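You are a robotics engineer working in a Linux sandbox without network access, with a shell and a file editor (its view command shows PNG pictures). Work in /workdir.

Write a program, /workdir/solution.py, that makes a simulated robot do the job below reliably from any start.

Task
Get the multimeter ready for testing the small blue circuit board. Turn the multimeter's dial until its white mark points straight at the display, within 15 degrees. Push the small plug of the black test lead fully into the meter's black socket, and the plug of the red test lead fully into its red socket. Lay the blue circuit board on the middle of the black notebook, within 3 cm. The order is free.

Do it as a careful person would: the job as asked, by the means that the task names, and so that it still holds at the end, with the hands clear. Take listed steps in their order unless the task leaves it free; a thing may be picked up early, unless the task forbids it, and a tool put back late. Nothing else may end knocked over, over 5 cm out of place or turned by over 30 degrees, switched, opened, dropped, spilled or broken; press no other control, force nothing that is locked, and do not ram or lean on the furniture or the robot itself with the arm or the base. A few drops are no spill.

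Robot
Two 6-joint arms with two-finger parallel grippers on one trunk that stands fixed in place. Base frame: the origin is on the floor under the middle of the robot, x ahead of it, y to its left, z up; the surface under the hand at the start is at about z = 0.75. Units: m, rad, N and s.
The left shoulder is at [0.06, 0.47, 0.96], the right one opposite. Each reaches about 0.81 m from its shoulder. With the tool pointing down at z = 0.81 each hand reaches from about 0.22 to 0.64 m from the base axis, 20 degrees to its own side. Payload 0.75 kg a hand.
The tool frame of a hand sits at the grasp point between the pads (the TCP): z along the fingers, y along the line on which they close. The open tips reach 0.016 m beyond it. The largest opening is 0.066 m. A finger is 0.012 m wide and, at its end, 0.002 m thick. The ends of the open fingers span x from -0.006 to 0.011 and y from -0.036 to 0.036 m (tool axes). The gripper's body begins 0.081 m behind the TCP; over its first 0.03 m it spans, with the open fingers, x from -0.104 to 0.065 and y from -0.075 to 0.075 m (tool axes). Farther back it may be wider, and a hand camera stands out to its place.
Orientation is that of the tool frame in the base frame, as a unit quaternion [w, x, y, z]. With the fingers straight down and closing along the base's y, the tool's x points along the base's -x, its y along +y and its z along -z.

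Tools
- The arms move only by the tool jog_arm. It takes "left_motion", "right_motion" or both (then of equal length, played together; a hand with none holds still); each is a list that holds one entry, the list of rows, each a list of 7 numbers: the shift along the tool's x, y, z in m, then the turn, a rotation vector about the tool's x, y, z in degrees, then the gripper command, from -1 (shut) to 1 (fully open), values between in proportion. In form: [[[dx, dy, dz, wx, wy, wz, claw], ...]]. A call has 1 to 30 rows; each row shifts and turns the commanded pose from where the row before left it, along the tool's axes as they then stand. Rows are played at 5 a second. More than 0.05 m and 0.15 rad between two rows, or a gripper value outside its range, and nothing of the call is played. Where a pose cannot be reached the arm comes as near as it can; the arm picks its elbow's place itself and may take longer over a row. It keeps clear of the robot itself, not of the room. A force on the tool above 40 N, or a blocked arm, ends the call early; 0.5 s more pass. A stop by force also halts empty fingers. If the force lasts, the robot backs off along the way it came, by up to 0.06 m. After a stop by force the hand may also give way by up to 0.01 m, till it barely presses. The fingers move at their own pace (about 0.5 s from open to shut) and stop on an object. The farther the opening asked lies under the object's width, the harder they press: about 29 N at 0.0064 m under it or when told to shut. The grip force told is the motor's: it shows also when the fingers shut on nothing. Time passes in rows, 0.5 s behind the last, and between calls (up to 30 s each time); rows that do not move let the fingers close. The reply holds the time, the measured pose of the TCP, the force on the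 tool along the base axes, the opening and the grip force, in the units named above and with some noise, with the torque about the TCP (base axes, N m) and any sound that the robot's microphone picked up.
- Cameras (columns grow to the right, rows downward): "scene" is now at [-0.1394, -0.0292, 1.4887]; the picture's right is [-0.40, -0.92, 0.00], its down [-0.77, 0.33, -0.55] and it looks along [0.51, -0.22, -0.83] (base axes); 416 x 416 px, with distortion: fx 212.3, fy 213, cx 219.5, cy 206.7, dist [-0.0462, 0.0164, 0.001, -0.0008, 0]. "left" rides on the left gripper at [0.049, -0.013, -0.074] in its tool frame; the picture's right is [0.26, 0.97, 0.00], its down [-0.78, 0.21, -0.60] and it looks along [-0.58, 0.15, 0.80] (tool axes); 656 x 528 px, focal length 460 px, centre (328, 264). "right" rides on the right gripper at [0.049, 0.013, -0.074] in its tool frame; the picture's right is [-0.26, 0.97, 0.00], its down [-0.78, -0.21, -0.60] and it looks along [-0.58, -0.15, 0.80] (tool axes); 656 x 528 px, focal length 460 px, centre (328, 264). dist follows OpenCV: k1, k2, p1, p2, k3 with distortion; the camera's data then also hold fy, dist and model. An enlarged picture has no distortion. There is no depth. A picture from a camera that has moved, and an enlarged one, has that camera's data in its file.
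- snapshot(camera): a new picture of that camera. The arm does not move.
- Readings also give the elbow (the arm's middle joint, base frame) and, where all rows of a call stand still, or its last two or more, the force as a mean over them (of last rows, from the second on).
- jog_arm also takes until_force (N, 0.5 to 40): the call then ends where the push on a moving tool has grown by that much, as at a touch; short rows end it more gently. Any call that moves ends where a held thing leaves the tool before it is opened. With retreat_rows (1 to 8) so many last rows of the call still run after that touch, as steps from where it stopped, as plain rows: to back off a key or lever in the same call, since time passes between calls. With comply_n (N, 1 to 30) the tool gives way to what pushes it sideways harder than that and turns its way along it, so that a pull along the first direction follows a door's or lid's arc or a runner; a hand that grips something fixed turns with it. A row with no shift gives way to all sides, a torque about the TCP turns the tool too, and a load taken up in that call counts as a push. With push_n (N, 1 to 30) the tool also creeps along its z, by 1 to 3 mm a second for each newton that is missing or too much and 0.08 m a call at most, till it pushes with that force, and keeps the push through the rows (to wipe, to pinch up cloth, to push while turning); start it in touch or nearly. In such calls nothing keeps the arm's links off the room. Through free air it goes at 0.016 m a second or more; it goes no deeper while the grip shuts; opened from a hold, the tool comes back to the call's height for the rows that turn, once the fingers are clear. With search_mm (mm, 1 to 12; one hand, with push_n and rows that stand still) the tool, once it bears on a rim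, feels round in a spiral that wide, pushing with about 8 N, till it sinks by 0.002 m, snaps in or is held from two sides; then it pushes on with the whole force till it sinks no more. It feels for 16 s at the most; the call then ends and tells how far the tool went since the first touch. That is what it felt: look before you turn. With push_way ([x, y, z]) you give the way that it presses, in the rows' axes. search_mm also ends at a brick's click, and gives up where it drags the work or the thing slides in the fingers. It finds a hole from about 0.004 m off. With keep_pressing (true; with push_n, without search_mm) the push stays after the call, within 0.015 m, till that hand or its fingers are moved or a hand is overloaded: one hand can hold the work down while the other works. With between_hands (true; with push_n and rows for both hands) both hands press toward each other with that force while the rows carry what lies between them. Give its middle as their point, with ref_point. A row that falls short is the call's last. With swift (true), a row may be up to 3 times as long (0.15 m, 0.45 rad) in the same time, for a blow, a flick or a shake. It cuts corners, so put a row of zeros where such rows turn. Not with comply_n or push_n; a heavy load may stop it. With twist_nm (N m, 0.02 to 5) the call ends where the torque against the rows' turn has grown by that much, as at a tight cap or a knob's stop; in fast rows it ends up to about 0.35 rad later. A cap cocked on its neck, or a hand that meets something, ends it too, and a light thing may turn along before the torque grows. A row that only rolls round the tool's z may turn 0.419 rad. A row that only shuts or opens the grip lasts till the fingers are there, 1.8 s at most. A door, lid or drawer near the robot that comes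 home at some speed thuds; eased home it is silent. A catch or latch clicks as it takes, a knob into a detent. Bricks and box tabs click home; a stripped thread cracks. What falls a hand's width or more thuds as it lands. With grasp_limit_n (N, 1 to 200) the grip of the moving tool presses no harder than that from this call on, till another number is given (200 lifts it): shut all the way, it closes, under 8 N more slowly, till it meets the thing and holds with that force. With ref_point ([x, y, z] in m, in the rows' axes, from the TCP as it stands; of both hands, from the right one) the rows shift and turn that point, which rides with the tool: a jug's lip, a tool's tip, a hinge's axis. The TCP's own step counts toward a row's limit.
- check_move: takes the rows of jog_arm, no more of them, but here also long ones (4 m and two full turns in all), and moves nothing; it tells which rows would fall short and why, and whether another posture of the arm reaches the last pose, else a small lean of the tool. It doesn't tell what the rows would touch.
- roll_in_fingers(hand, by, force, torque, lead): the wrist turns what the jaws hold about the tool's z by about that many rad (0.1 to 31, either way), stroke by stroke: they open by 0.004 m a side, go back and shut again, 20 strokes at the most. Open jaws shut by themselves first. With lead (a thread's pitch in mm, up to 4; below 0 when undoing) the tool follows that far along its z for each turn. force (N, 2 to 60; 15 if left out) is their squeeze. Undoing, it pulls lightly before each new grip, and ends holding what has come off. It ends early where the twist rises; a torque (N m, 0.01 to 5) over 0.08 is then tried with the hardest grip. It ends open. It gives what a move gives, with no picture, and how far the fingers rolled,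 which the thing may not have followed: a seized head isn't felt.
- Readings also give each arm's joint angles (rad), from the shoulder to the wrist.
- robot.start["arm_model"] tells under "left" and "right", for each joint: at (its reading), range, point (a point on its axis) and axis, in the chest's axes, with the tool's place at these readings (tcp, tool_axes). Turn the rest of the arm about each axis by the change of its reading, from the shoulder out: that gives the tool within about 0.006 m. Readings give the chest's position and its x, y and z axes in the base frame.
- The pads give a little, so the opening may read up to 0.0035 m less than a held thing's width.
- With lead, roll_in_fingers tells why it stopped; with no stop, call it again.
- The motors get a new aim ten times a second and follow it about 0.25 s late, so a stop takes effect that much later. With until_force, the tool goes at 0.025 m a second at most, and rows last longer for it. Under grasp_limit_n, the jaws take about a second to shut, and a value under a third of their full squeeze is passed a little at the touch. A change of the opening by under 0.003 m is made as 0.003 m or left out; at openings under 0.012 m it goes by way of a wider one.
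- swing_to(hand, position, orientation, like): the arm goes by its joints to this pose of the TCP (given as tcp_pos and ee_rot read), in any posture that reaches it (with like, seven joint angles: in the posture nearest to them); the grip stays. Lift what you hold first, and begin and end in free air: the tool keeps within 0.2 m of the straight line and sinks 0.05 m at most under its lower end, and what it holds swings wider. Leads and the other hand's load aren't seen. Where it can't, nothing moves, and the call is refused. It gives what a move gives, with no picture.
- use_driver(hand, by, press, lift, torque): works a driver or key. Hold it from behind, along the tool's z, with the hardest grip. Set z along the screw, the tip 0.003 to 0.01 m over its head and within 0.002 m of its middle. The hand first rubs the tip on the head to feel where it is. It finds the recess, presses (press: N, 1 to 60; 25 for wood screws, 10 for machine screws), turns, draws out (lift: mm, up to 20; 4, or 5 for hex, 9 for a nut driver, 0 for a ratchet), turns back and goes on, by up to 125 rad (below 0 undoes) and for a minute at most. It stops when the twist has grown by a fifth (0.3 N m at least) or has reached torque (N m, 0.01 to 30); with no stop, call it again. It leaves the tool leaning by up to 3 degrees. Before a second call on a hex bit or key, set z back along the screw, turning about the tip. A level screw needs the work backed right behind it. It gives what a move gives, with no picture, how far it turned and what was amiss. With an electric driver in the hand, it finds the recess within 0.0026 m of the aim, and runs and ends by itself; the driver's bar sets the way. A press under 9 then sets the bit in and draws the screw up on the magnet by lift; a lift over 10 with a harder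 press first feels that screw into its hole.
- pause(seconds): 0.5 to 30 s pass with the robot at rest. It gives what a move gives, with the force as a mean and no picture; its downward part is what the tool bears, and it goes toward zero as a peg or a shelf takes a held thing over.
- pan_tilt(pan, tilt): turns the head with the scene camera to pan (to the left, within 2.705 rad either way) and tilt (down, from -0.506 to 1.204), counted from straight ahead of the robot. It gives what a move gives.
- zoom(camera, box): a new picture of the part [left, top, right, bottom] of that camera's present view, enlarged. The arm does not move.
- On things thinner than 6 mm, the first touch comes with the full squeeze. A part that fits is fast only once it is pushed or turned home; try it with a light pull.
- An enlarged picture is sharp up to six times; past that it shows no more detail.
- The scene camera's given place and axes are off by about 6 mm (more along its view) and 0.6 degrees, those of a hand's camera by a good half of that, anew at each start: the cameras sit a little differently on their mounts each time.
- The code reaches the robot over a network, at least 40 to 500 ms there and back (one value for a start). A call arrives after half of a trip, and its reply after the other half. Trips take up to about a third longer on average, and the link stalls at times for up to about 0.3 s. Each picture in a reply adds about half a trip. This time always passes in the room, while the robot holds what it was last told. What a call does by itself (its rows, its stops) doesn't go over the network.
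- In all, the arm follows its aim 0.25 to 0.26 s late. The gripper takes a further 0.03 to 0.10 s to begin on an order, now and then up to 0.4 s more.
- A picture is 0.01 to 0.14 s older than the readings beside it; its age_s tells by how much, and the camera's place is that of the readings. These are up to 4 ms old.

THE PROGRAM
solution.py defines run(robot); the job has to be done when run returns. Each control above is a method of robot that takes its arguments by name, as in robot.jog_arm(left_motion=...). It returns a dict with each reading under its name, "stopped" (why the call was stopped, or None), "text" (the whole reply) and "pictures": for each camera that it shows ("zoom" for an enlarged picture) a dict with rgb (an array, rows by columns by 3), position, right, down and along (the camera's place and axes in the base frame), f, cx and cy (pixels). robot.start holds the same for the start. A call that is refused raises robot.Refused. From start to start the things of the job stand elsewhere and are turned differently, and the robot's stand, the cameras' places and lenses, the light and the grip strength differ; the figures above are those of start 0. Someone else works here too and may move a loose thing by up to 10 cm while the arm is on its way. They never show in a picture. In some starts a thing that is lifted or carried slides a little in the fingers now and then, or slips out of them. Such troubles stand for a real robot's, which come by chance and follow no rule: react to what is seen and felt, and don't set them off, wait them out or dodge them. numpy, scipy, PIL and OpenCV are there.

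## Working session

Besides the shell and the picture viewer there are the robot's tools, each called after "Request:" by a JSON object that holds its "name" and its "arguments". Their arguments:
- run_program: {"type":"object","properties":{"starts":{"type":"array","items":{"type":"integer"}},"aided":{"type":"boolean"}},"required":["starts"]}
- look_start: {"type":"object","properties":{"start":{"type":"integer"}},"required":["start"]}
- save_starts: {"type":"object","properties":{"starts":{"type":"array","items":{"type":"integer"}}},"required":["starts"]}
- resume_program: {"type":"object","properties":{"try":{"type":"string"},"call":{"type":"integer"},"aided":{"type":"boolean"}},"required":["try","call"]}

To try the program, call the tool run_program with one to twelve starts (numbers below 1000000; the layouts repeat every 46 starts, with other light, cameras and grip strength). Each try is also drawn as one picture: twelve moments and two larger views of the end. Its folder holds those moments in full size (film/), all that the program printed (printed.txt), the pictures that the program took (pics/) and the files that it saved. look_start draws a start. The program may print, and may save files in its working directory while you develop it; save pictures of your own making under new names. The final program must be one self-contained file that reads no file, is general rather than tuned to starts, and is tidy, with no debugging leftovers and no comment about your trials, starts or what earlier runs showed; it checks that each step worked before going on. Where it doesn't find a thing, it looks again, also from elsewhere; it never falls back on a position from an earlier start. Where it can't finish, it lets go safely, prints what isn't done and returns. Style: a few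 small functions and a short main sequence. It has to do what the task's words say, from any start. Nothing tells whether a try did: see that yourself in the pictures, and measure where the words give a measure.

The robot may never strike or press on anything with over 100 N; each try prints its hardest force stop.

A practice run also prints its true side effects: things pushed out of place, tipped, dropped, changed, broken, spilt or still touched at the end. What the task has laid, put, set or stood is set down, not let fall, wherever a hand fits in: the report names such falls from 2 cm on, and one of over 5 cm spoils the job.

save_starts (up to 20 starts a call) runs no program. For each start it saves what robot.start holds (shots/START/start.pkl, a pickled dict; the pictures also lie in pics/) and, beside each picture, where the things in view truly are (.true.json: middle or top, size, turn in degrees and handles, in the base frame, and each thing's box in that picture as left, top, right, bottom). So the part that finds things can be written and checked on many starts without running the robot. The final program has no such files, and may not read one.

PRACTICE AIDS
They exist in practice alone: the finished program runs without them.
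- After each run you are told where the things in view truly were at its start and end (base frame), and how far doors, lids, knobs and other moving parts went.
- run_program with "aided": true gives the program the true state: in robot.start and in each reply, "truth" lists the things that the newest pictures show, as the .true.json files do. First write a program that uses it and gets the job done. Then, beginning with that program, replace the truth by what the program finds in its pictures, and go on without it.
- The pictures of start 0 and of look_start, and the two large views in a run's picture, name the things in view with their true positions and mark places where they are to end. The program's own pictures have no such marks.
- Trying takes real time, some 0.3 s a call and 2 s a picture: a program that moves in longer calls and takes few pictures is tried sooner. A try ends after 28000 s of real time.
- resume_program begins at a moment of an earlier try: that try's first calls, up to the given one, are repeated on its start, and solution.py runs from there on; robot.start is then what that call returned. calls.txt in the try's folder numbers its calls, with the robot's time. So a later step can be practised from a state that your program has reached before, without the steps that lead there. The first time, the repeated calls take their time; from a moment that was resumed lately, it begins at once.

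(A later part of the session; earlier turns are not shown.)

```bash
cd /workdir && cat dev/bench.py dev/dial.py dev/board.py main.py xlib.py
```

```text
def overhead(robot):
    """The desk from the head's camera, stitched into one view from straight above."""
    robot.pan_tilt(pan=0.0, tilt=0.98)
    whole = View(robot.snapshot(camera="scene")["pictures"]["scene"])
    plane, half = frame([0.5, 0, DESK]), (0.4, 0.6)
    mosaic = whole.plan(plane, half, MM)[0]
    for x, y, angle in [(0.58, -0.05, 0.27), (0.33, 0.14, 0.21), (0.33, -0.14, 0.21)]:
        middle = whole.project([x, y, DESK])
        corners = np.int32([*(middle - angle * whole.f), *(middle + angle * whole.f)]).tolist()
        image, seen = View(robot.zoom(camera="scene", box=corners)["pictures"]["zoom"]).plan(plane, half, MM)
        mosaic[seen] = image[seen]
    x, y, z = apply(inverse(plane), whole.pose[:3, 3]) / MM
    return View(dict(rgb=mosaic, position=whole.pose[:3, 3], right=[1, 0, 0], down=[0, -1, 0], along=[0, 0, -1],
                     f=z, cx=half[0] / MM + x, cy=half[1] / MM - y))


def tall_things(view):
    """Blocks round the dark things on the desk that are too wide to be the notebook."""
    plane, pitch = frame([0.57, 0, DESK]), 5 * MM
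    image, _ = view.plan(plane, (0.32, 0.58), pitch)
    disc = cv2.getStructuringElement(cv2.MORPH_ELLIPSE, (37, 37))
    dark = cv2.morphologyEx(np.uint8(shade_of(image, "black") > 0.5), cv2.MORPH_OPEN, disc)
    blocks = []
    for left, top, width, height, _ in cv2.connectedComponentsWithStats(dark)[2][1:]:
        middle = apply(plane, plan_point(image, (left + width / 2, top + height / 2), pitch))
        blocks.append((frame(middle), np.array([width * pitch / 2, height * pitch / 2, 0.4])))
    return blocks


class Bench:
    """The two arms and what is known of the desk."""

    def __init__(self, robot):
        self.robot = robot
        self.arms = [Arm(robot, "left"), Arm(robot, "right")]
        self.pattern = Face()
        self.desk, self.meter, self.tall, self.seated, self.tries = None, None, [], {}, 0
        self.in_doubt, self.dial_set, self.haunts = True, False, {colour: [] for colour in SOCKETS}

    @property
    def blocks(self):
        blocks = [(frame([0, 0, DESK - 1]), np.array([2, 2, 1.01])),
                  (frame([PLATE_EDGE - 0.5, 0, DESK]), np.array([0.5, 0.7, PLATE_TOP - DESK]))]
        if self.meter is not None:
            blocks += [(self.meter @ frame([0, 4 * MM, -0.05]), np.array([0.034, 0.063, 0.05])),
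                       (self.meter, np.array([0.004, 0.016, 0.012]))]
            blocks += [(self.meter @ place @ frame([7 * MM, 0, 0]), np.array([12, 5, 15]) * MM)
                       for place in self.seated.values()]
        return blocks + self.tall

    def ground(self, point):
        """The point of the desk, or of the multimeter's face, under a point."""
        on_meter = gap(np.r_[point[:2], DESK], self.blocks[2:3]) < 0
        return np.r_[point[:2], FACE_Z if on_meter else DESK]

    def park(self, arm):
        side = np.sign(arm.shoulder[1])
        home = frame([0.25, 0.32 * side, 1.0]) @ downward(-45 * side)
        if norm(arm.pose[:3, 3] - home[:3, 3]) > 0.03:
            arm.travel(home, self.blocks)

    def let_go(self):
        """Sets down what a hand holds where it was taken, and lifts the hands clear."""
        for arm in self.arms:
            with suppress(Trouble):
                holds = arm.claw == -1 and arm.width > 3 * MM and not arm.snapped
                if holds and norm(arm.pose[:3, 3] - arm.gripped_at[:3, 3]) > 8 * MM:
                    arm.travel(raised(arm.gripped_at, 0.015), self.blocks, 0.7)
                    arm.glide(arm.gripped_at)
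            with suppress(Trouble):
                if arm.claw < 1:
                    arm.release(arm.width + 0.01)
            for _ in range(8 * (arm.slack(arm.pose) < 0.03)):
                with suppress(Trouble):
                    self.park(arm)
        self.in_doubt = True

    def survey(self):
        """Takes both arms out of the way and looks at the desk from above."""
        for arm in self.arms:
            self.park(arm)
        self.desk = overhead(self.robot)
        self.tall = tall_things(self.desk)
        keep("survey", self.desk)
        return self.desk

    def views(self):
        """Pictures of the desk with what hides it: from the head, then from the hands along the near edge."""
        yield self.survey(), ()
        for y in (0.04, 0.13, 0.22, 0.31, -0.04, -0.13, -0.22, -0.31):
            with suppress(Trouble):
                arm = self.face(np.array([0.23, y, DESK]), 0.24, 18)
                yield arm.look(), arm.fingers

    def find_meter(self):
        for view, _ in self.views():
            score, meter = spot_meter(view, frame([0.4, 0, FACE_Z]), 0.22, range(0, 360, 5))
            trace("meter", round(score, 2), show(meter), [(np.round(b[:2, 3] - h[:2], 2), np.round(b[:2, 3] + h[:2], 2)) for b, h in self.tall])
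            if score > 0.32:
                self.meter, self.in_doubt = meter, False
                return
        raise Trouble("the multimeter was not found")

    def sight(self, view):
        """The meter's pose in a hand's view, or None."""
        pose, agree = self.pattern.track(view, self.meter)
        if agree < 15:
            likeness = spot_meter(view, self.meter, 0.04, range(-12, 13, 4), (-0.014, 0, 0.014))[1]
            pose, agree = max((pose, agree), self.pattern.track(view, likeness), key=lambda found: found[1])
        trace("sight", agree, show(pose))
        keep("sight", view, T=pose, n=agree)
        return pose if agree >= 11 else None

    def take(self, arm):
        """Clears the desk for one arm; at its first use, measures its errors on the multimeter."""
        self.park(self.arms[arm is self.arms[0]])
        if arm.calibrated or self.in_doubt:
            return
        arm.grip(OPENING)
        arm.offsets, arm.mount = np.zeros(6), np.zeros(3)
        poses = arm.viewpoints(self.meter[:3, 3], self.blocks, 0.18)
        joints, unlike = np.array([arm.joints_for(pose) for pose in poses]), np.full(len(poses), np.inf)
        anchor, sights, views = level([*self.meter[:2, 3], FACE_Z], heading(self.meter)), [], []
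        while len(sights) < 4:
            if len(views) >= min(len(poses), len(sights) + 3):
                raise Trouble("the multimeter is not where it was seen")
            arm.travel(poses[np.argmax(unlike)], self.blocks)
            unlike = np.minimum(unlike, norm((joints - joints[np.argmax(unlike)]) * [1, 1, 1, 1, 1, 0.5]))
            views.append(arm.look())
            seen = self.sight(views[-1])
            if seen is not None:
                sights.append((arm.q, inverse(arm.pose) @ seen))
                self.meter = arm.fit_offsets(sights, anchor)[0]
        arm.fit_mount(views)
        self.meter, worst = arm.fit_offsets(sights, anchor)
        if worst > 10:
            raise Trouble("the sights of the multimeter do not agree")
        arm.calibrated = True

    def face(self, point, distance, slant=28, arms=None, choice=0):
        """Brings the nearer hand's camera over a point, on each try from elsewhere, and gives that arm."""
        for arm in arms or sorted(self.arms, key=lambda arm: norm(arm.shoulder - point)):
            if arm.viewpoints(point, self.blocks, distance, slant):
                self.take(arm)
                for pose in (arm.viewpoints(point, self.blocks, distance, slant)[:5] * 9)[self.tries + choice:]:
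                    arm.travel(pose, self.blocks)
                    return arm
        raise Trouble("a place is out of both cameras' reach")

    def see_meter(self, arm, point=None, zoom=1.0):
        """Measures the multimeter anew from where the hand is, and gives the picture."""
        view = arm.look(point, zoom)
        seen = self.sight(view)
        if seen is None:
            raise Trouble("the multimeter is not where it was seen")
        self.meter = seen
        return view

    def glimpse_meter(self, arm):
        """Corrects the multimeter's pose by what shows of it past the fingers; tells whether enough did."""
        view = arm.look()
        pose, agree = self.pattern.track(view, self.meter, (0.003, 0.003, 0.001, 0.007, 0.007, 0.02))
        trace("glimpse", agree, self.in_sight(arm, arm.pose), np.round(step_to(self.meter, pose) * [1e3, 1e3, 1e3, 57, 57, 57], 1))
        keep("sight", view, T=pose, n=agree, guess=self.meter)
        if agree >= 5:
            self.meter = pose
        return agree >= 5

    def in_sight(self, arm, pose):
        """How many patches of the multimeter the hand's camera would see past shut fingers."""
        pixels = arm.lens.project(apply(inverse(pose) @ self.meter, self.pattern.points))
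        aside, down = (pixels - arm.lens.project(TIP)).T
        return np.sum((down < 0.35 * abs(aside) - 25) & (pixels > 12).all(1) & (pixels[:, 0] < arm.lens.size[0] - 12))

    def free_places(self, room):
        """Points of the desk before the robot with so much bare desk round them."""
        plane = frame([0.35, 0, DESK])
        image, seen = self.desk.plan(plane, (0.15, 0.3), 2 * MM)
        colour = np.log(image + 20) - np.median(np.log(image + 20), (0, 1))
        bare = seen & (colour.mean(-1) > -0.5) & (np.ptp(colour, axis=-1) < 0.25)
        rooms = cv2.distanceTransform(np.uint8(bare), cv2.DIST_L2, 3) * 2 * MM
        places = [apply(plane, plan_point(image, (column, row), 2 * MM))
                  for column, row in product(range(35, 126, 10), range(20, 281, 10)) if rooms[row, column] > room]
        return [place for place in places if gap(place, self.blocks[1:]) > 0.04]


def dial_grips(bench, arm, mark):
    """Costs and poses that hold the dial's bar and can roll it to the display."""
    roll = np.radians(wrap(mark - 90)) * arm.sense
    bar = bench.meter @ level([0, 0, 5 * MM], mark)
    for lean, flip in product(range(0, 30, 4), (0, 180)):
        outward = arm.bearing(bar[:3, 3])
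        pose = frame(bar[:3, 3]) @ downward(outward, lean) @ turn("z", outward - heading(bar) + flip)
        pose = pose @ frame([0, 0, -TIP[2]])
        turned = pose @ turn("z", mark - 90)
        if all(arm.reaches(each, bench.blocks) for each in (raised(pose, 0.025), pose, turned)):
            first, last = arm.joints_for(pose)[5], arm.joints_for(turned)[5]
            if abs(last - first - roll) < 0.1:
                yield lean / 10 + 3 * arm.strain(pose) + abs(first + last) / 20, pose


def turn_dial(bench):
    """True where the dial's mark is seen to point at the display; else turns it there."""
    arm = bench.face(bench.meter[:3, 3], 0.16)
    mark = mark_direction(bench.see_meter(arm), bench.meter)
    if mark is not None:
        bench.dial_set = abs(mark - 90) < 8
    if bench.dial_set:
        return True
    if mark is None:
        raise Trouble("the dial's mark does not show")
    pose, = cheapest(dial_grips(bench, arm, mark), "the dial is out of reach")
    on_meter = inverse(bench.meter) @ pose
    arm.travel(raised(pose, 0.025), bench.blocks)
    bench.see_meter(arm)
    arm.grip(0.022)
    arm.settle(raised(bench.meter @ on_meter, 4 * MM))
    arm.nudge(TIP, apply(bench.meter @ on_meter, TIP))
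    arm.grip(0)
    tell(arm, "dial shut")
    if arm.width > 3 * MM:
        roll = np.eye(6)[5] * np.radians(wrap(mark - 90)) * arm.sense
        aims = arm.aim + np.outer(np.linspace(-0.15, 1.1, 26).clip(0, 1), roll)
        arm.press(TIP, -15 * UP, aims)
        tell(arm, "dial turned")
        arm.play(aims[-2:])
    arm.release(0.022)
    return False


def find_notebook(bench):
    score, notebook = spot_body(bench.desk, "dark", frame([0.55, 0, DESK]), NOTEBOOK, yawed(4, 180), 0.28, 3 * MM)
    trace("notebook", round(score, 2), show(notebook))
    if score < 0.6:
        raise Trouble("the notebook was not found")
    return notebook


def find_board(bench):
    """The blue board, on the desk or on the notebook, and the middle of the notebook's cover."""
    for view, hiders in bench.views():
        score, board = spot_body(view, "blue", frame([0.42, 0, DESK]), BOARD, yawed(10, 180), 0.3, 1.5 * MM, hiders)
        trace("board", round(score, 2), show(board))
        if score > 0.4:
            notebook = find_notebook(bench)
            if gap(board[:3, 3], [(notebook, NOTEBOOK[0].max(0))]) < 0:
                board[:3, 3] = view.on_plane(view.project(board[:3, 3]), frame(COVER * UP)) + COVER * UP
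            return board, np.r_[notebook[:2, 3], COVER]
    raise Trouble("the blue board was not found")


def see_board(arm, guess, reach):
    view = arm.look()
    score, board = spot_body(view, "blue", guess, BOARD, yawed(4, 180), reach, 0.7 * MM, arm.fingers)
    trace("see board", round(score, 2), show(board))
    keep("board", view, P=board, parts="BOARD")
    if score < 0.33:
        raise Trouble("the blue board is not where it was seen")
    return board, view


def beyond_board(spots):
    return np.max(abs(spots[..., :2]) - BOARD[0].max(0)[:2], -1)


def leads_round(view, board, hiders):
    """Points of the leads on the board and near it, in the board's frame."""
    image, seen = view.plan(raised(board, 2 * MM), (0.045, 0.04), 0.5 * MM, hiders)
    spots = plan_point(image, np.dstack(np.indices(seen.shape)[::-1]), 0.5 * MM)
    dark = seen & (image[..., 1] < 0.45 * np.percentile(image[..., 1], 70)) & (shade_of(image, "blue") < 0.3)
    pieces = cv2.connectedComponents(cv2.erode(np.uint8(dark), np.ones((3, 3))))[1]
    return spots[np.isin(pieces, pieces[(pieces > 0) & (beyond_board(spots) > 5 * MM)])][::3]


def pinch(place, yaw, tilt):
    """The tool's pose with the lowest corner of the fingertips at the height of a place."""
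    return frame(place + 5 * MM * np.sin(np.radians(abs(tilt))) * UP) @ downward(yaw, tilt) @ frame(-TIP)


def board_grips(bench, arm, board, leads):
    """Costs, poses and openings for taking the board by two edges, and their room from the leads."""
    for quarter, skew, tilt, along in product(range(4), (0, 18, -18, 33, -33), (15, 0, 28, 38), (0, -0.011, 0.011)):
        side, width = turn("z", 90 * quarter) @ frame([along, 0, 0]) @ turn("z", skew), (0.032, 0.042)[quarter % 2]
        pose, slant = board @ pinch(side[:3, 3], heading(side), tilt), np.radians(abs(skew))
        opening = width / np.cos(slant) + 0.01 * np.tan(slant) + 0.012
        if opening > OPENING or (skew and along) or gap(apply(pose, finger_edges(opening)), bench.blocks[1:]) < 2 * MM:
            continue
        if arm.reaches(pose, bench.blocks) and arm.reaches(raised(pose, 0.03), bench.blocks):
            room = norm(np.maximum(abs(apply(inverse(side), leads)) - [0, opening / 2, 0], 0)).min(initial=1)
            outward = abs(wrap(heading(board @ side) - arm.bearing(board[:3, 3])))
            cost = 3 * max(1 - room / 0.012, 0) + abs(tilt - 15) / 50 + outward / 400 + 15 * abs(along) + slant
            yield cost + arm.strain(pose), pose, opening, room


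def clearings(bench, arm, pose, leads):
    """Costs and poses for setting the board down near by, away from the leads."""
    tip = apply(pose, TIP) * [1, 1, 0] + DESK * UP
    away = (tip - leads.mean(0)) * [1, 1, 0]
    for place in bench.free_places(0.026):
        moved = frame(place - tip) @ pose
        if norm(place - tip) < 0.12 and arm.reaches(moved, bench.blocks):
            yield norm(place - tip - 0.05 * away / norm(away)), moved


def board_places(bench, arm, target, held):
    """Costs and poses for laying the held board down at a target, or a little short of it."""
    for tilt, aside, short in product(range(12, 41, 4), (0, -25, 25), (0, 8 * MM)):
        place = apply(level(target, arm.bearing(target)), [-short, 0, 0])
        pose = pinch(place, arm.bearing(target) + aside, tilt)
        pose = frame((place - apply(pose, held[:3, 3])) * [1, 1, 0]) @ pose
        if arm.reaches(pose, bench.blocks):
            yield tilt / 60 + arm.strain(pose) + 12 * short, pose


def carry_board(bench, arm, board, pose, opening, place):
    arm.travel(raised(pose, 0.03), bench.blocks)
    pose = frame(see_board(arm, board, 0.008)[0][:3, 3] - board[:3, 3]) @ pose
    arm.grip(opening)
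    arm.settle(raised(pose, 0.01), 1.5 * MM)
    arm.settle(raised(pose, -2 * MM), 2.5 * MM)
    arm.grip(0)
    tell(arm, "board shut")
    if arm.width > 25 * MM:
        if norm(step_to(pose, place)[3:]) < 0.01 and gap(np.linspace(pose, place, 6)[:, :3, 3], bench.blocks[1:]) > 0.03:
            arm.glide(raised(pose, 5 * MM))
            arm.glide(raised(place, 8 * MM))
        else:
            arm.rise(0.02)
            arm.travel(arm.pose_at(arm.lifted(arm.solve(place), place[2, 3] + 0.022)), bench.blocks, 0.6)
        tell(arm, "board over")
        arm.settle(raised(place, -2 * MM), 3 * MM)
        tell(arm, "board laid")
        keep("laid", arm.look())
    arm.release(opening)


def lay_board(bench):
    """True where the blue board is seen on the notebook's middle; else lays it there, or first
    draws it out from under a lead."""
    board, middle = find_board(bench)
    if norm((middle - board[:3, 3])[:2]) < 0.02:
        return True
    arm = min(bench.arms, key=lambda arm: max(norm([middle, board[:3, 3]] - arm.shoulder)))
    guess, (board, view) = board, see_board(bench.face(board[:3, 3], 0.17, arms=[arm]), board, 0.025)
    leads = leads_round(view, board, arm.fingers)
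    pose, opening, room = cheapest(board_grips(bench, arm, board, leads), "the blue board is out of reach")
    tangled = room < 5 * MM or np.any(beyond_board(leads) < -0.7 * MM)
    trace("PLAN leads", len(leads), round(room, 3), tangled)
    places = list(clearings(bench, arm, pose, apply(board, leads))) if tangled and bench.tries < 3 else []
    target = middle + (board - guess)[:3, 3]
    place, = cheapest(places or board_places(bench, arm, target, inverse(pose) @ board), "the notebook is out of reach")
    trace("PLAN board", arm.name, round(opening, 3), round(arm.slack(place), 3), show(pose), show(place))
    carry_board(bench, arm, board, pose, opening, place)
    return Falsecat: main.py: No such file or directory
cat: xlib.py: No such file or directory
```

```bash
cd /workdir && cat dev/lead.py
```

```text
AWAY = {"red": 90, "black": -90}


def roll_of(plug):
    return np.degrees(np.arctan2(plug[2, 1], plug[2, 2]))


def lies(plug):
    return abs(roll_of(plug)) > 55


def as_gripped(plug):
    """The pose into which the shutting fingers roll the plug: upright, or leaning off the robot's plate
    where that is near. One that lies is left on its side, to be set up by a turn of the hand."""
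    roll, pivot = roll_of(plug), frame(NECK if lies(plug) else 7 * MM * UP)
    lean = np.interp(plug[0, 3] - PLATE_EDGE, [0.02, 0.06], [20, 0]) * plug[1, 0]
    return plug @ pivot @ turn("x", (90 * np.sign(roll) if lies(plug) else lean) - roll) @ inverse(pivot)


def opening_for(plug):
    return 16 * MM if lies(plug) or plug[2, 3] > COVER else 24 * MM


def plug_grips(bench, plug):
    """Costs, arms and tool poses in the plug's frame for taking it across its lead: by its
    body, or where it lies by its sleeve."""
    for arm, flip, tilt in product(bench.arms, (180, 0), (12, 22, 2, -10, 32, -22)):
        grip = frame(6.5 * MM * UP) @ downward(flip, tilt) @ frame(-TIP)
        if lies(plug):
            grip = frame(NECK + [0.012, 0, 0]) @ turn("x", -roll_of(plug)) @ pinch(-5 * MM * UP, flip, tilt)
        pose = plug @ grip
        room = gap(apply(pose, finger_edges(opening_for(plug))), bench.blocks[1:])
        if room > (2 - bench.tries) * MM and all(arm.reaches(backed(pose, way), bench.blocks) for way in (0, 0.033)):
            yield abs(tilt - 12) / 40 + flip / 900 + max(1 - room / 0.01, 0) + arm.strain(pose), arm, grip


def carry_cost(bench, arm, plug, place, grip):
    """The cost of taking a plug to a place: least where its lead runs back the way it came."""
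    pose = place @ grip
    if not (arm.reaches(pose, bench.blocks, -8 * MM if lies(plug) else 0.012) and arm.reaches(raised(pose, 0.025), bench.blocks)):
        return np.inf
    change = np.degrees(arm.joints_for(pose) - arm.solve(plug @ grip)) * arm.sense
    turned = change[0] - change[5] + wrap(heading(place) - heading(plug) - change[0] + change[5])
    trail = apply(inverse(plug), place[:3, 3]) - [0.06, 0, 0]
    return ((turned - np.degrees(np.arctan2(-trail[1], -trail[0]))) / 120) ** 2 + 2 * arm.strain(pose)


def room_beside(other, pose):
    """How near the fingers at a pose come to a seated plug, both in the meter's frame."""
    tips = apply(pose, np.vstack([finger_edges(width) for width in (8 * MM, 14 * MM)]))
    spine = apply(other, np.linspace([0, 0, 0], [18 * MM, 0, 0], 7))
    return norm((tips[tips[:, 2] < 17 * MM, None] - spine)[..., :2]).min(initial=1) - 4.5 * MM


def plug_plans(bench, colour, plug):
    """Costs, arms, grips and places in the meter's frame for taking the plug to its socket."""
    for (cost, arm, grip), swing in product(plug_grips(bench, plug), range(-90, 91, 15)):
        place = level(SOCKETS[colour], AWAY[colour] + swing)
        room = min([room_beside(other, place @ grip) for other in bench.seated.values()], default=1)
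        if room > 0:
            patches = bench.in_sight(arm, bench.meter @ raised(place, 8 * MM) @ grip)
            cost += (swing / 150) ** 2 + max(1 - room / (4 * MM), 0) + max(1 - patches / 20, 0)
            yield cost + carry_cost(bench, arm, plug, bench.meter @ place, grip), arm, grip, place


def stopovers(bench, arm, colour, plug, grip):
    """Costs and poses on the bare desk where the plug can be stood and gripped anew. For one that lay,
    the hand leans sideways and as low as its body allows."""
    target = plug[:3, 3] if lies(plug) else (apply(bench.meter, SOCKETS[colour]) + [0.3, 0, DESK]) / 2
    stance = frame(0.04 * UP) @ turn("x", roll_of(plug) - 72 * np.sign(roll_of(plug))) if lies(plug) else np.eye(4)
    for place in sorted(bench.free_places(0.02), key=lambda place: norm(place - target))[:56:7]:
        cost, yaw = min((carry_cost(bench, arm, plug, level(place, yaw) @ stance, grip), yaw) for yaw in range(0, 360, 30))
        if cost < np.inf:
            onward = min((plan[0] for plan in plug_plans(bench, colour, level(place, yaw))), default=np.inf)
            yield 2 * cost + min(onward, 10) + 3 * norm(place - target), level(place, yaw) @ stance


def see_plug(arm, colour, guesses, reach):
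    """The pose of a plug that is like one of the guesses, and its score. The guesses come in groups;
    the next one is tried where something like a plug shows, but not quite."""
    middle = apply(guesses[0][0], NECK)
    view = arm.look(middle, norm(apply(arm.pose, arm.lens.pose[:3, 3]) - middle) / (0.03 + 1.5 * reach))
    found = []
    for group in guesses:
        score, plug = search_plug(view, colour, group, reach, arm.fingers)
        found.append((score - 0.25 * (abs(roll_of(plug)) > 20), plug))
        trace("see plug", colour, round(score, 2), show(plug), round(roll_of(plug)))
        if score > 1.3:
            break
    score, plug = max(found, key=lambda entry: entry[0])
    keep("plug", view, P=plug, tool=arm.pose, width=arm.width, colour=colour)
    return score, plug


def see_held(arm, held, parts=PLUG + [PIN]):
    """The plug's pose in the fingers, from the last one."""
    arm.expect(4.5 * MM, 11 * MM, "the plug")
    view = arm.look(apply(arm.pose, TIP), 2.6)
    near = [arm.fingers[int(arm.lens.pose[1, 3] > 0)]]
    fits, guess = [], arm.pose @ held
    for slid in np.array([0, 1.5, -1.5, 4, -4]) * MM:
        score, plug = fit_plug(view, guess @ frame(slid * UP), parts, near, [0.0015, 0.0007, 0.002, 0.02, 0.1, 0.1])
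        fits.append((score - 50 * norm(plug[:3, 3] - guess[:3, 3]), plug))
        if len(fits) >= 3 and max(fit[0] for fit in fits) > 1.1:
            break
    score, plug = max(fits, key=lambda fit: fit[0])
    trace("see held", round(score, 2), np.round(step_to(arm.pose @ held, plug) * [1e3, 1e3, 1e3, 57, 57, 57], 1), arm.width)
    keep("held", view, P=plug, tool=arm.pose, width=arm.width, guess=arm.pose @ held)
    held = inverse(arm.pose) @ plug
    axis, side = held[:3, 2] * [1, 0, 1] / norm(held[::2, 2]), [0, np.sign(held[1, 1]), 0]
    return frame(held[:3, 3], np.column_stack([np.cross(side, axis), side, axis]))


def plug_guesses(bench, colour):
    """Where the plug has been, whatever is like it and could be gripped, and the multimeter's face."""
    yield from reversed(bench.haunts[colour])
    for view, hiders in bench.views():
        for score, guess in sorted(plug_likenesses(view, colour, hiders), key=lambda entry: -entry[0])[:3]:
            trace("guess", round(score, 2), show(guess))
            if score > 0.6 - 0.06 * bench.tries and any(any(plug_grips(bench, guess @ turned)) for turned in yawed(60, 180)):
                yield guess[:3, 3]
        if bench.haunts[colour]:
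            yield from apply(bench.meter, grid((0.012, -0.012, 2), (-0.036, 0.044, 3), (0, 0, 1)))


def find_plug(bench, colour):
    """Looks from near by at wherever the plug may be, till it sees it standing, leaning or lying."""
    tried = [np.zeros(3)]
    for guess in plug_guesses(bench, colour):
        if norm(tried - guess).min() > 0.02:
            tried.append(guess)
            arm = bench.face(guess, 0.15, 22)
            if guess[2] > COVER:
                bench.see_meter(arm)
            score, plug = see_plug(arm, colour, stances(guess), 0.025)
            if score > 0.85 and gap(apply(plug, NECK), bench.blocks[1:4]) > 0:
                bench.haunts[colour].append(np.r_[plug[:2, 3], guess[2]])
                return plug
    raise Trouble(f"the {colour} plug was not found")


def grip_plug(bench, arm, colour, plug, grip):
    """Shuts the fingers on the plug; gives its pose in them."""
    bench.take(arm)
    arm.travel(backed(as_gripped(plug) @ grip, 0.033), bench.blocks)
    arm.grip(opening_for(plug))
    for height, reach in [(0.013, 0.02), (0, 0.004)]:
        neck = frame(apply(plug, NECK))
        score, seen = see_plug(arm, colour, [[neck @ turn("z", yaw) @ inverse(neck) @ plug for yaw in (-12, -4, 4, 12)]], reach)
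        if score < 0.6 or lies(seen) != lies(plug):
            raise Trouble(f"the {colour} plug is not where it was seen")
        plug = seen
        arm.settle(backed(as_gripped(plug) @ grip, height), 1.4 * MM)
    held = inverse(arm.pose) @ as_gripped(plug)
    held[1, 3] *= lies(plug)
    arm.grip(0)
    tell(arm, "plug shut")
    arm.expect(4.5 * MM, 11 * MM, "the plug")
    return held


def stand_plug(bench, arm, place, held):
    arm.travel(raised(place, 0.02) @ inverse(held), bench.blocks, 0.7)
    arm.settle(raised(place, 0.006) @ inverse(held), 2 * MM)
    arm.glide(raised(place, -MM) @ inverse(held))
    tell(arm, "plug stood")
    keep("stood", arm.look(apply(arm.pose, TIP), 2))
    arm.release(16 * MM)
    keep("stood", arm.look())


def push_home(arm, base, socket, most):
    """Presses the held plug down, ever harder and against its drift, till it snaps in or is felt to miss."""
    rest, offs = np.array([arm.aim] * 2), []
    for force in range(6, most + 1, 4):
        drift = np.sum(np.subtract(offs, offs[:1]).reshape(-1, 3), 0) * [1, 1, 0]
        pressed = arm.snapped or arm.press(base, -force * UP - 1500 * drift, rest)
        offs.append(apply(arm.pose, base) - socket)
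        trace("  press", force, np.round(offs[-1] * 1e3, 1), arm.force, arm.snapped)
        if force == 6: keep("touch", arm.look(apply(arm.pose, TIP), 2.6), tool=arm.pose, width=arm.width); keep("touchm", arm.look()); note("touch", off=offs[-1], base=base)  # dbg
        beside = len(offs) > 1 and offs[0][2] < 0 and norm(offs[0][:2]) > 1.5 * MM
        if arm.snapped or not pressed or beside or offs[-1][2] < -3 * MM or norm(offs[-1][:2]) > 5 * MM:
            break
    trace("PUSH", arm.name, round(arm.slack(arm.pose), 3), force, arm.snapped)
    arm.play(rest)


def lookouts(bench, arm, pose):
    """Costs and poses near a given one, and turned like it, from which the multimeter shows well."""
    for shift in grid((-0.045, 0.045, 7), (-0.045, 0.045, 7), (0, 0, 1)):
        if arm.reaches(frame(shift) @ pose, bench.blocks, 0.006):
            yield 4 * norm(shift) + max(1 - bench.in_sight(arm, frame(shift) @ pose) / 32, 0), frame(shift) @ pose


def seat_plug(bench, arm, colour, place, held):
    """Brings the held plug over its socket and pushes it in. Gives its last pose in the fingers."""
    def over(height, shift=0.0):
        return bench.meter @ place @ frame([shift, 0, height]) @ inverse(held)

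    arm.travel(*cheapest(lookouts(bench, arm, over(0.028)), "the socket is out of reach"), bench.blocks, 0.7)
    held = see_held(arm, held)
    bench.see_meter(arm)
    arm.glide(over(0.024))
    for shift, most in [(0, 34), (0, 34), (MM, 34), (-MM, 34), (0, 46)]:
        seen = False
        for height in (11 * MM, 6 * MM):
            arm.settle(over(height), 1.5 * MM, held[:3, 3])
            held = see_held(arm, held) if height > 0.01 else see_held(arm, held, PLUG)
            seen |= bench.glimpse_meter(arm)
            off = step_to(bench.meter @ place, arm.pose @ held)
            trace("  over", np.round(off * [1e3, 1e3, 1e3, 57, 57, 57], 1))
            note("over", colour=colour, place=place, meter=bench.meter, plug=arm.pose @ held)
            arm.snapped |= norm(off[:3]) < 1.5 * MM
            tip = apply(inverse(held), TIP)
            if arm.snapped:
                break
            if not (abs(tip[0]) < 5 * MM and 3 * MM < tip[2] < 12 * MM and arm.reaches(over(0), bench.blocks, 0.004)):
                return held
        else:
            trace("BLIND") if not seen else 0
            arm.settle(over(3.5 * MM, shift), 0.5 * MM, held[:3, 3])
            arm.nudge(held[:3, 3], apply(over(1.0 * MM, shift), held[:3, 3]))
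            push_home(arm, held[:3, 3], apply(over(0, shift), held[:3, 3]), most)
        if arm.snapped:
            bench.seated[colour] = place
            with suppress(Trouble): held = see_held(arm, held, PLUG); bench.glimpse_meter(arm); note("in", colour=colour, place=place, meter=bench.meter, plug=arm.pose @ held)  # dbg
            arm.release(14 * MM)
            break
    return held


def plug_is_in(bench, colour):
    """Whether the plug is seen to stand in its socket as it was pushed in."""
    for choice in range(3):
        arm = bench.face(apply(bench.meter, [0, -0.02, 0]), 0.16, 22, choice=choice)
        bench.see_meter(arm)
        place = bench.meter @ bench.seated[colour]
        view = arm.look(apply(place, [0, 0, 8 * MM]), 3.5)
        score, plug = fit_plug(view, place, PLUG, arm.fingers, [0.0001, 0.0001, 0.0002, 0.005, 0.005, 0.1])
        trace("SEATED", colour, round(score, 2), np.round(step_to(place, plug) * [1e3, 1e3, 1e3, 57, 57, 57], 1))
        keep("seated", view, P=plug, tool=arm.pose, width=arm.width)
        if score > 0.8:
            return True
    return False


def precedence(bench, colour):
    """Least for the plug to be taken first: one near its socket, where the other lead would come to lie
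    on it, or near the desk's edge, where the other lead could sweep it off."""
    plug = find_plug(bench, colour)[:3, 3]
    return norm(plug - apply(bench.meter, SOCKETS[colour])) - 4 * max(PLATE_EDGE + 0.06 - plug[0], 0)


def press_again(bench, colour, plug):
    """Presses home a plug that stands in its socket."""
    arm, grip = cheapest(plug_grips(bench, plug), f"the {colour} plug is out of reach")
    trace("PLAN again", colour)
    base = grip_plug(bench, arm, colour, plug, grip)[:3, 3]
    bench.seated[colour] = level(SOCKETS[colour], heading(inverse(bench.meter) @ plug))
    push_home(arm, base, apply(arm.pose, base) - 2 * MM * UP, 42)
    arm.release(14 * MM)


def carry_plug(bench, colour, seen):
    """Takes the plug to its socket, or else stands it at a better place."""
    plug = as_gripped(seen)
    plans = [] if lies(plug) else [plan for plan in plug_plans(bench, colour, plug) if plan[0] < 3 + bench.tries]
    grips = [(*grip, None) for grip in plug_grips(bench, plug)]
    arm, grip, place = cheapest(plans or grips, f"the {colour} plug is out of reach")
    trace("PLAN", colour, round(min(p[0] for p in plans or grips), 2), arm.name, "flip", round(heading(grip) + 180) % 360, "tilt", round(-np.degrees(np.arcsin(grip[2, 0]))), "swing", "LYING" if lies(plug) else None if place is None else round(wrap(heading(place) - AWAY[colour])))
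    held = grip_plug(bench, arm, colour, seen, grip)
    try:
        arm.rise(0.025)
        held = held if lies(plug) else see_held(arm, held)
        if place is not None:
            held = seat_plug(bench, arm, colour, place, held)
        if colour not in bench.seated:
            stopover, = cheapest(stopovers(bench, arm, colour, arm.gripped_at @ held, inverse(held)), "there is no room for a plug")
            trace("STOPOVER", show(stopover))
            stand_plug(bench, arm, stopover, held)
    finally:
        bench.haunts[colour].append(bench.ground(apply(arm.pose, TIP)))


def plug_in(bench, colour):
    """True where the plug is seen home in its socket; else does the next thing to get it there."""
    if colour in bench.seated and plug_is_in(bench, colour):
        return True
    plug = find_plug(bench, colour)
    bench.seated.pop(colour, None)
    in_socket = norm((plug[:3, 3] - apply(bench.meter, SOCKETS[colour])) * [1, 1, 0.2]) < 2.5 * MM
    (press_again if in_socket else carry_plug)(bench, colour, plug)
    return False
```

```bash
cd /workdir && cat mk.sh; cat dev/geo.py dev/dbg.py dev/meter.py dev/main.py dev/xlib.py
```

```text
#!/bin/bash
cd /workdir/dev; cat geo.py dbg.py meter.py shape.py plug.py held.py arm.py bench.py dial.py board.py lead.py "$@" > ../solution.py; python3 -m py_compile ../solution.py
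import re
from contextlib import suppress
from itertools import product

import cv2
import numpy as np
from scipy.ndimage import gaussian_filter1d
from scipy.optimize import least_squares
from scipy.spatial.transform import Rotation

MM = 0.001
DESK = 0.75
UP = np.array([0.0, 0.0, 1.0])
PLATE_EDGE, PLATE_TOP = 0.18, 0.83


class Trouble(Exception):
    """A step went wrong and may be tried again."""


def cheapest(options, lack):
    """Of tuples that begin with a cost, the rest of the cheapest."""
    options = sorted(options, key=lambda option: option[0])
    if not options:
        raise Trouble(lack)
    return options[0][1:]


def frame(origin=(0, 0, 0), axes=np.eye(3)):
    pose = np.eye(4)
    pose[:3, :3], pose[:3, 3] = axes, origin
    return pose


def turn(axis, degrees):
    return frame(axes=Rotation.from_euler(axis, degrees, degrees=True).as_matrix())


def level(origin, yaw=0.0):
    return frame(origin) @ turn("z", yaw)


def heading(pose):
    return np.degrees(np.arctan2(pose[1, 0], pose[0, 0]))


def inverse(pose):
    return np.linalg.inv(pose)


def apply(pose, points):
    return np.asarray(points, float) @ pose[:3, :3].T + pose[:3, 3]


def nudged(pose, step):
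    """The pose shifted by step[:3] and turned by step[3:], in its own axes."""
    return pose @ frame(step[:3], Rotation.from_rotvec(step[3:]).as_matrix())


def step_to(pose, goal):
    change = inverse(pose) @ goal
    return np.r_[change[:3, 3], Rotation.from_matrix(change[:3, :3]).as_rotvec()]


def wrap(degrees):
    return (degrees + 180) % 360 - 180


def norm(vector):
    return np.linalg.norm(vector, axis=-1)


def grid(*spans):
    return np.reshape(np.meshgrid(*[np.linspace(*span) for span in spans]), (len(spans), -1)).T


def raised(pose, height):
    return frame(height * UP) @ pose


def backed(pose, distance):
    return pose @ frame(-distance * UP)


def downward(yaw, tilt=0.0):
    """Tool axes with the fingers down, the camera facing along yaw, the tips tilted forward."""
    return turn("z", yaw) @ turn("y", 180 - tilt)


class View:
    """A picture with its camera."""

    def __init__(self, picture, shift=0.0):
        axes = np.column_stack([picture["right"], picture["down"], picture["along"]])
        self.pose = frame(picture["position"] + shift, Rotation.from_matrix(axes).as_matrix())
        self.rgb = np.asarray(picture["rgb"], np.float32)
        self.f, self.centre = picture["f"], np.array([picture["cx"], picture["cy"]])
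        self.size = np.array(self.rgb.shape[1::-1])

    def project(self, points):
        local = apply(inverse(self.pose), points)
        return self.centre + self.f * local[..., :2] / np.maximum(local[..., 2:], MM)

    def on_plane(self, pixels, plane):
        """Where the rays through these pixels meet a frame's plane z = 0, in that frame."""
        camera = inverse(plane) @ self.pose
        flat = (np.asarray(pixels) - self.centre) / self.f
        rays = np.concatenate([flat, np.ones_like(flat[..., :1])], -1) @ camera[:3, :3].T
        return camera[:3, 3] - rays * camera[2, 3] / rays[..., 2:]

    def plan(self, plane, half, pitch, hiders=()):
        """The plane z = 0 of a frame as seen from straight above, and where it is in view."""
        xs, ys = (np.arange(-round(h / pitch), round(h / pitch) + 1) * pitch for h in half)
        points = apply(plane, np.dstack([*np.meshgrid(xs, -ys), np.zeros((len(ys), len(xs)))]))
        pixels = self.project(points).astype(np.float32)
        blur = 0.4 * self.f * pitch / norm(plane[:3, 3] - self.pose[:3, 3])
        source = cv2.GaussianBlur(self.rgb, (0, 0), max(blur, 0.3))
        image = cv2.remap(source, pixels, None, cv2.INTER_LINEAR, borderMode=cv2.BORDER_REPLICATE)
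        free = np.ones(self.size[::-1], np.uint8)
        for part in hiders:
            cv2.fillConvexPoly(free, cv2.convexHull(np.int32(self.project(part))), 0)
        rays = self.pose[:3, 3] - points
        past_plate = points[..., 0] + rays[..., 0] * (PLATE_TOP - points[..., 2]) / rays[..., 2] > PLATE_EDGE
        return image, (cv2.remap(free, pixels, None, cv2.INTER_NEAREST) > 0) & past_plate


def plan_point(image, pixels, pitch):
    """Plan pixels (column, row) as points of the plan's frame."""
    flat = (np.asarray(pixels, float) - (np.array(image.shape[1::-1]) - 1) / 2) * [pitch, -pitch]
    return np.concatenate([flat, np.zeros_like(flat[..., :1])], -1)


def trace(*words):
    print(*words)


def show(pose):
    return f"{np.round(pose[:3, 3] * 1e3, 1)} yaw {heading(pose):.1f} z {np.round(pose[:3, 2], 3)}"


def draw(view, pose, parts, hiders=(), image=None, colour=(0, 255, 0)):
    image = np.ascontiguousarray(np.clip(view.rgb, 0, 255).astype(np.uint8)) if image is None else image
    points, normals = outline(view, pose, parts, hiders)
    for p in view.project(apply(pose, points)):
        cv2.circle(image, np.int32(p * 8), 10, colour, -1, cv2.LINE_AA, 3)
    return image

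FACE_Z = DESK + 26 * MM
FACE_HALF = (34 * MM, 68 * MM)
FACE_PITCH = 0.25 * MM
BAR_TOP = 11 * MM
SOCKETS = {"red": np.array([14, -34, 0.7]) * MM, "black": np.array([14, -48, 0.7]) * MM}
# What is printed on the meter: word, left, right, foot and top in tenths of a mm from the dial's axis.
WORDS = [("Corvitap", -221, -59, 586, 622), ("MX", 151, 221, 587, 621), ("CONT", -40, 41, 232, 254),
         ("20V", -206, -137, 159, 185), ("200", 132, 185, 162, 183), ("2V", -266, -220, 16, 42),
         ("20k", 203, 254, 19, 40), ("OFF", -208, -132, -185, -158), ("DIODE", 132, 211, -181, -162),
         ("250", -273, -211, -337, -310), ("V", -201, -173, -337, -310), ("MAX", -165, -82, -337, -310),
         ("V", -49, -20, -344, -313), ("DIGITAL", -241, -118, -422, -401), ("COM", -54, 35, -476, -450),
         ("MULTIMETER", -282, -74, -460, -437), ("2000", -275, -207, -496, -474), ("COUNT", -196, -82, -496, -474)]


def arc(x, y, radius, first=0, last=360):
    angles = np.radians(np.linspace(first, last, 40))
    return np.column_stack([x + radius * np.cos(angles), y + radius * np.sin(angles)])


def meter_sketch(half, pitch):
    """A drawing of the meter's face from straight above, in grey."""
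    image = np.full((2001, 2001), 160, np.uint8)

    def line(points, grey=200, width=0.75):
        pixels = [np.int32(np.round(np.multiply(points, [10, -10]) + 1000))]
        cv2.polylines(image, pixels, False, grey, round(width * 10)) if width else cv2.fillPoly(image, pixels, grey)

    def box(left, low, right, high):
        return [(left, low), (right, low), (right, high), (left, high), (left, low)]

    line(box(-33.3, -57.8, 33.3, 65.7), 62, 0)
    line(box(-24.5, 36.4, 24.5, 56.3), 160, 0)
    line(box(-29.4, -25.3, 29.4, 30.2))
    line([(20, -32.8), (25.5, -32.8), (25.5, -46.4), (20, -46.4)])
    for first, last in [(121, 193), (77, 103), (-13, 59), (-58, -32)]:
        line(arc(0, 0, 19.7, first, last), 170, 0.6)
    for angle in range(-45, 226, 45):
        line([arc(0, 0, radius, angle)[0] for radius in (17.2, 19)], 200, 1.0)
    for x, y, radius, grey in [(14, -34, 5.1, 100), (14, -34, 2.2, 10), (14, -48, 2.2, 10)]:
        line(arc(x, y, radius), grey, 0)
    for word, left, right, low, high in WORDS:
        text = cv2.putText(np.zeros((200, 1200), np.uint8), word, (20, 150), cv2.FONT_HERSHEY_SIMPLEX, 4, 150, 19)
        x, y, width, height = cv2.boundingRect(text)
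        place = image[1000 - high:1000 - low, 1000 + left:1000 + right]
        place += cv2.resize(text[y:y + height, x:x + width], place.shape[::-1], interpolation=cv2.INTER_AREA)
    above = View(dict(rgb=np.dstack([image] * 3), position=UP, right=[1, 0, 0], down=[0, -1, 0], along=-UP,
                      f=10000, cx=1000, cy=1000))
    return above.plan(np.eye(4), half, pitch)[0]


def detail(image, pitch, size):
    """Log brightness without what is wider than size."""
    grey = np.log(image.mean(-1) + 25)
    return grey - cv2.GaussianBlur(grey, (0, 0), size / pitch)


def subpixel_peak(scores):
    _, top, _, (x, y) = cv2.minMaxLoc(scores)
    if not (0 < x < scores.shape[1] - 1 and 0 < y < scores.shape[0] - 1):
        return 0.0, np.zeros(2)
    cuts = np.array([scores[y, x - 1:x + 2], scores[y - 1:y + 2, x]])
    bend = np.minimum(cuts[:, 0] - 2 * cuts[:, 1] + cuts[:, 2], -1e-6)
    return top, [x, y] + (cuts[:, 0] - cuts[:, 2]) / (2 * bend) - (len(scores) - 1) / 2


class Face:
    """The meter's face as a pattern of patches by which its pose is found in a picture."""

    PATCH = 16

    def __init__(self):
        self.pattern = detail(meter_sketch(FACE_HALF, FACE_PITCH), FACE_PITCH, 2 * MM)
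        spots = plan_point(self.pattern, np.dstack(np.indices(self.pattern.shape)[::-1]), FACE_PITCH) / MM
        mask = (norm(spots) > 20) & (abs(spots[..., 0]) < 30.5) & (abs(spots[..., 1] - 4) < 58)
        corners = cv2.goodFeaturesToTrack(self.pattern, 120, 0.02, 12, mask=np.uint8(mask), blockSize=13)
        self.corners = np.int32(corners[:, 0])
        self.points = plan_point(self.pattern, self.corners, FACE_PITCH)

    def matches(self, view, pose, reach):
        """Points of the face and the pixels at which the view shows them."""
        pad = round(reach / FACE_PITCH) + self.PATCH
        image, seen = view.plan(pose, np.add(FACE_HALF, pad * FACE_PITCH), FACE_PITCH)
        now = detail(image, FACE_PITCH, 2 * MM)
        pairs = []
        for corner in self.corners:
            x, y = corner
            patch = cv2.getRectSubPix(self.pattern, (2 * self.PATCH + 1,) * 2, (float(x), float(y)))
            window = now[y:y + 2 * pad + 1, x:x + 2 * pad + 1]
            score, shift = subpixel_peak(cv2.matchTemplate(window, patch, cv2.TM_CCOEFF_NORMED))
            if score > 0.62 and seen[int(y + pad + shift[1]), int(x + pad + shift[0])]:
                pairs.append([corner, corner + shift])
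        points = plan_point(self.pattern, np.reshape(pairs, (-1, 2, 2)), FACE_PITCH)
        return points[:, 0], view.project(apply(pose, points[:, 1]))

    def track(self, view, pose, spread=(0.1, 0.1, 0.1, 0.3, 0.3, 0.3)):
        """The face's pose in the view, from a guess, and the number of patches that agree."""
        guess, agree = pose, 0
        for reach in np.array([6, 3, 1.5, 1]) * MM:
            points, pixels = self.matches(view, pose, reach)
            if len(points) < 5:
                return guess, 0
            scale = norm(pose[:3, 3] - view.pose[:3, 3]) / view.f

            def misses(step):
                moved = nudged(pose, step)
                prior = step_to(guess, moved) / spread
                return np.r_[(view.project(apply(moved, points)) - pixels).ravel() * scale / (reach / 6), prior]

            fit = least_squares(misses, np.zeros(6), loss="cauchy", x_scale=[1, 1, 1, 20, 20, 20])
            pose = nudged(pose, fit.x)
            agree = np.sum(norm(view.project(apply(pose, points)) - pixels) * scale < 0.35 * MM)
        return pose, agree


def spot_meter(view, guess, reach, yaws, heights=(0,)):
    """Score and pose of the best likeness of the meter's face within reach of a guess."""
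    def features(image):
        return np.tanh(4 * detail(cv2.GaussianBlur(image, (0, 0), 0.8), MM, 3 * MM))

    template, found = features(meter_sketch((0.05, 0.08), MM))[15:-15, 18:-18], []
    template -= template.mean()
    energy = np.sum(template ** 2)
    for plane in (raised(guess, height) for height in heights):
        image, seen = view.plan(plane, (reach + 0.075,) * 2, MM)
        image = features(image) * seen
        for yaw in yaws:
            matrix = cv2.getRotationMatrix2D((np.array(image.shape) - 1) / 2, -float(yaw), 1)
            turned = cv2.warpAffine(image, matrix, image.shape)
            spread = cv2.boxFilter(turned ** 2, -1, template.shape[::-1], normalize=False)[65:-65, 32:-32]
            scores = cv2.matchTemplate(turned, template, cv2.TM_CCORR) / np.sqrt((spread + 0.1 * energy) * energy)
            _, score, _, pixel = cv2.minMaxLoc(scores)
            found.append((score, plane @ turn("z", yaw) @ frame(plan_point(scores, pixel, MM))))
    return max(found, key=lambda entry: entry[0])


def mark_direction(view, meter):
    """The yaw of the dial's white mark in the meter's frame, or None where it does not show."""
    yaws = np.arange(360)
    spots = grid((9 * MM, 14.5 * MM, 12), (-2 * MM, 2 * MM, 3), (BAR_TOP, BAR_TOP, 1))
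    pixels = np.float32([view.project(apply(meter @ turn("z", yaw), spots)) for yaw in yaws])
    shade = cv2.remap(np.log(view.rgb.min(-1) + 25), pixels, None, cv2.INTER_LINEAR).reshape(-1, 3, 12)
    stripe = np.percentile(shade[:, 1] - np.maximum(shade[:, 0], shade[:, 2]), 25, axis=1)
    stripe = gaussian_filter1d(stripe, 2, mode="wrap")
    trace("mark", np.argmax(stripe), round(stripe.max(), 2))
    return np.argmax(stripe) if stripe.max() > 0.15 else None


def attempt(bench, step, *details):
    """The result of a step. After trouble of any kind there is none: the hands let go safely."""
    try:
        if bench.in_doubt:
            bench.find_meter()
        return step(bench, *details)
    except Exception as trouble:
        print(f"Trouble: {trouble}.")
        trace("TROUBLE", trouble, "" if isinstance(trouble, Trouble) else "BUG " + __import__("traceback").format_exc())
        bench.let_go()
        return None


def persist(bench, step, *details):
    """Repeats a step till it sees its work done, and tells whether it did."""
    for bench.tries in range(8):
        if attempt(bench, step, *details):
            return True
    return False


def run(robot):
    bench = Bench(robot)
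    persist(bench, turn_dial)
    persist(bench, lay_board)
    colours = sorted(SOCKETS, key=lambda colour: attempt(bench, precedence, colour) or 1)
    steps = {f"the {colour} plug": (plug_in, colour) for colour in colours}
    steps |= {"the blue board": (lay_board,), "the dial": (turn_dial,)}
    for _ in range(2):
        grips = [arm.gripped_at for arm in bench.arms]
        left = [name for name, step in steps.items() if not persist(bench, *step)]
        if all(arm.gripped_at is grip for arm, grip in zip(bench.arms, grips)):
            break
    for arm in bench.arms:
        with suppress(Trouble):
            bench.park(arm)
    print("Not done: " + ", ".join(left) + "." if left else "All done.")
    print('\n'.join(l[:60] for l in LOG if l.startswith(('PLAN r','PLAN bl','PUSH','STOP','LYING','BLIND','SWING')))[:600])  # dbg


import pickle
from PIL import Image
np.set_printoptions(suppress=True,linewidth=200)
N=[0]
LOG=[]
def trace(*w):
    LOG.append(' '.join(str(x) for x in w));open('log.txt','a').write(LOG[-1]+'\n')
def save(img,tag):
    N[0]+=1;Image.fromarray(np.clip(img,0,255).astype(np.uint8)).save(f'd{N[0]:02d}_{tag}.png')
TRUTH=[None]
def spy(r):
    TRUTH[0]=r.get('truth');return r
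def keep(tag,v,**k):
    N[0]+=1;trace('keep',N[0],tag)
    jpg=cv2.imencode('.jpg',np.clip(v.rgb,0,255).astype(np.uint8),[cv2.IMWRITE_JPEG_QUALITY,96,cv2.IMWRITE_JPEG_SAMPLING_FACTOR,cv2.IMWRITE_JPEG_SAMPLING_FACTOR_444])[1]
    pickle.dump(dict(tag=tag,n_=N[0],jpg=jpg,pose=v.pose,f=v.f,centre=v.centre,truth=TRUTH[0],**k),open('views.pkl','ab'))
def note(tag,**k):
    pickle.dump(dict(tag=tag,n_=N[0],truth=None if tag=='jog' else TRUTH[0],**k),open('notes.pkl','ab'))
def truth(r,name):
    return [t for t in r['truth'] if t['name']==name]
def tell(a,tag):
    r=a.reply
    trace(tag,r['stopped'],show(a.pose),a.force,r[a.name+'_ft_torque'],r[a.name+'_width'],r[a.name+'_gripper_force'],[l for l in r['text'].split('\n') if not l.startswith(('left','right','chest','head','clock','truth'))])
def checkpoint(tag,bench,**k):
    arms=[{n:v for n,v in a.__dict__.items() if n not in('robot','reply','lens')}|{'lensd':a.lens.__dict__} for a in bench.arms]
    pickle.dump((arms,{n:v for n,v in bench.__dict__.items() if n not in('robot','arms','pattern')},bench.pattern.__dict__,k),open(f'ck_{tag}.pkl','wb'));trace('checkpoint',tag,[a.reply.get('clock') for a in bench.arms])
def restore(robot,path):
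    st,b,f,k=pickle.load(open(path,'rb'));bench=Bench.__new__(Bench);bench.__dict__.update(b);bench.robot=robot;bench.arms=[]
    bench.pattern=Face.__new__(Face);bench.pattern.__dict__=f
    for s in st:
        a=Arm.__new__(Arm);a.lens=View.__new__(View);a.lens.__dict__=s.pop('lensd');a.__dict__.update(s);a.robot=robot;a.read(robot.start);bench.arms.append(a)
    return bench,k
```

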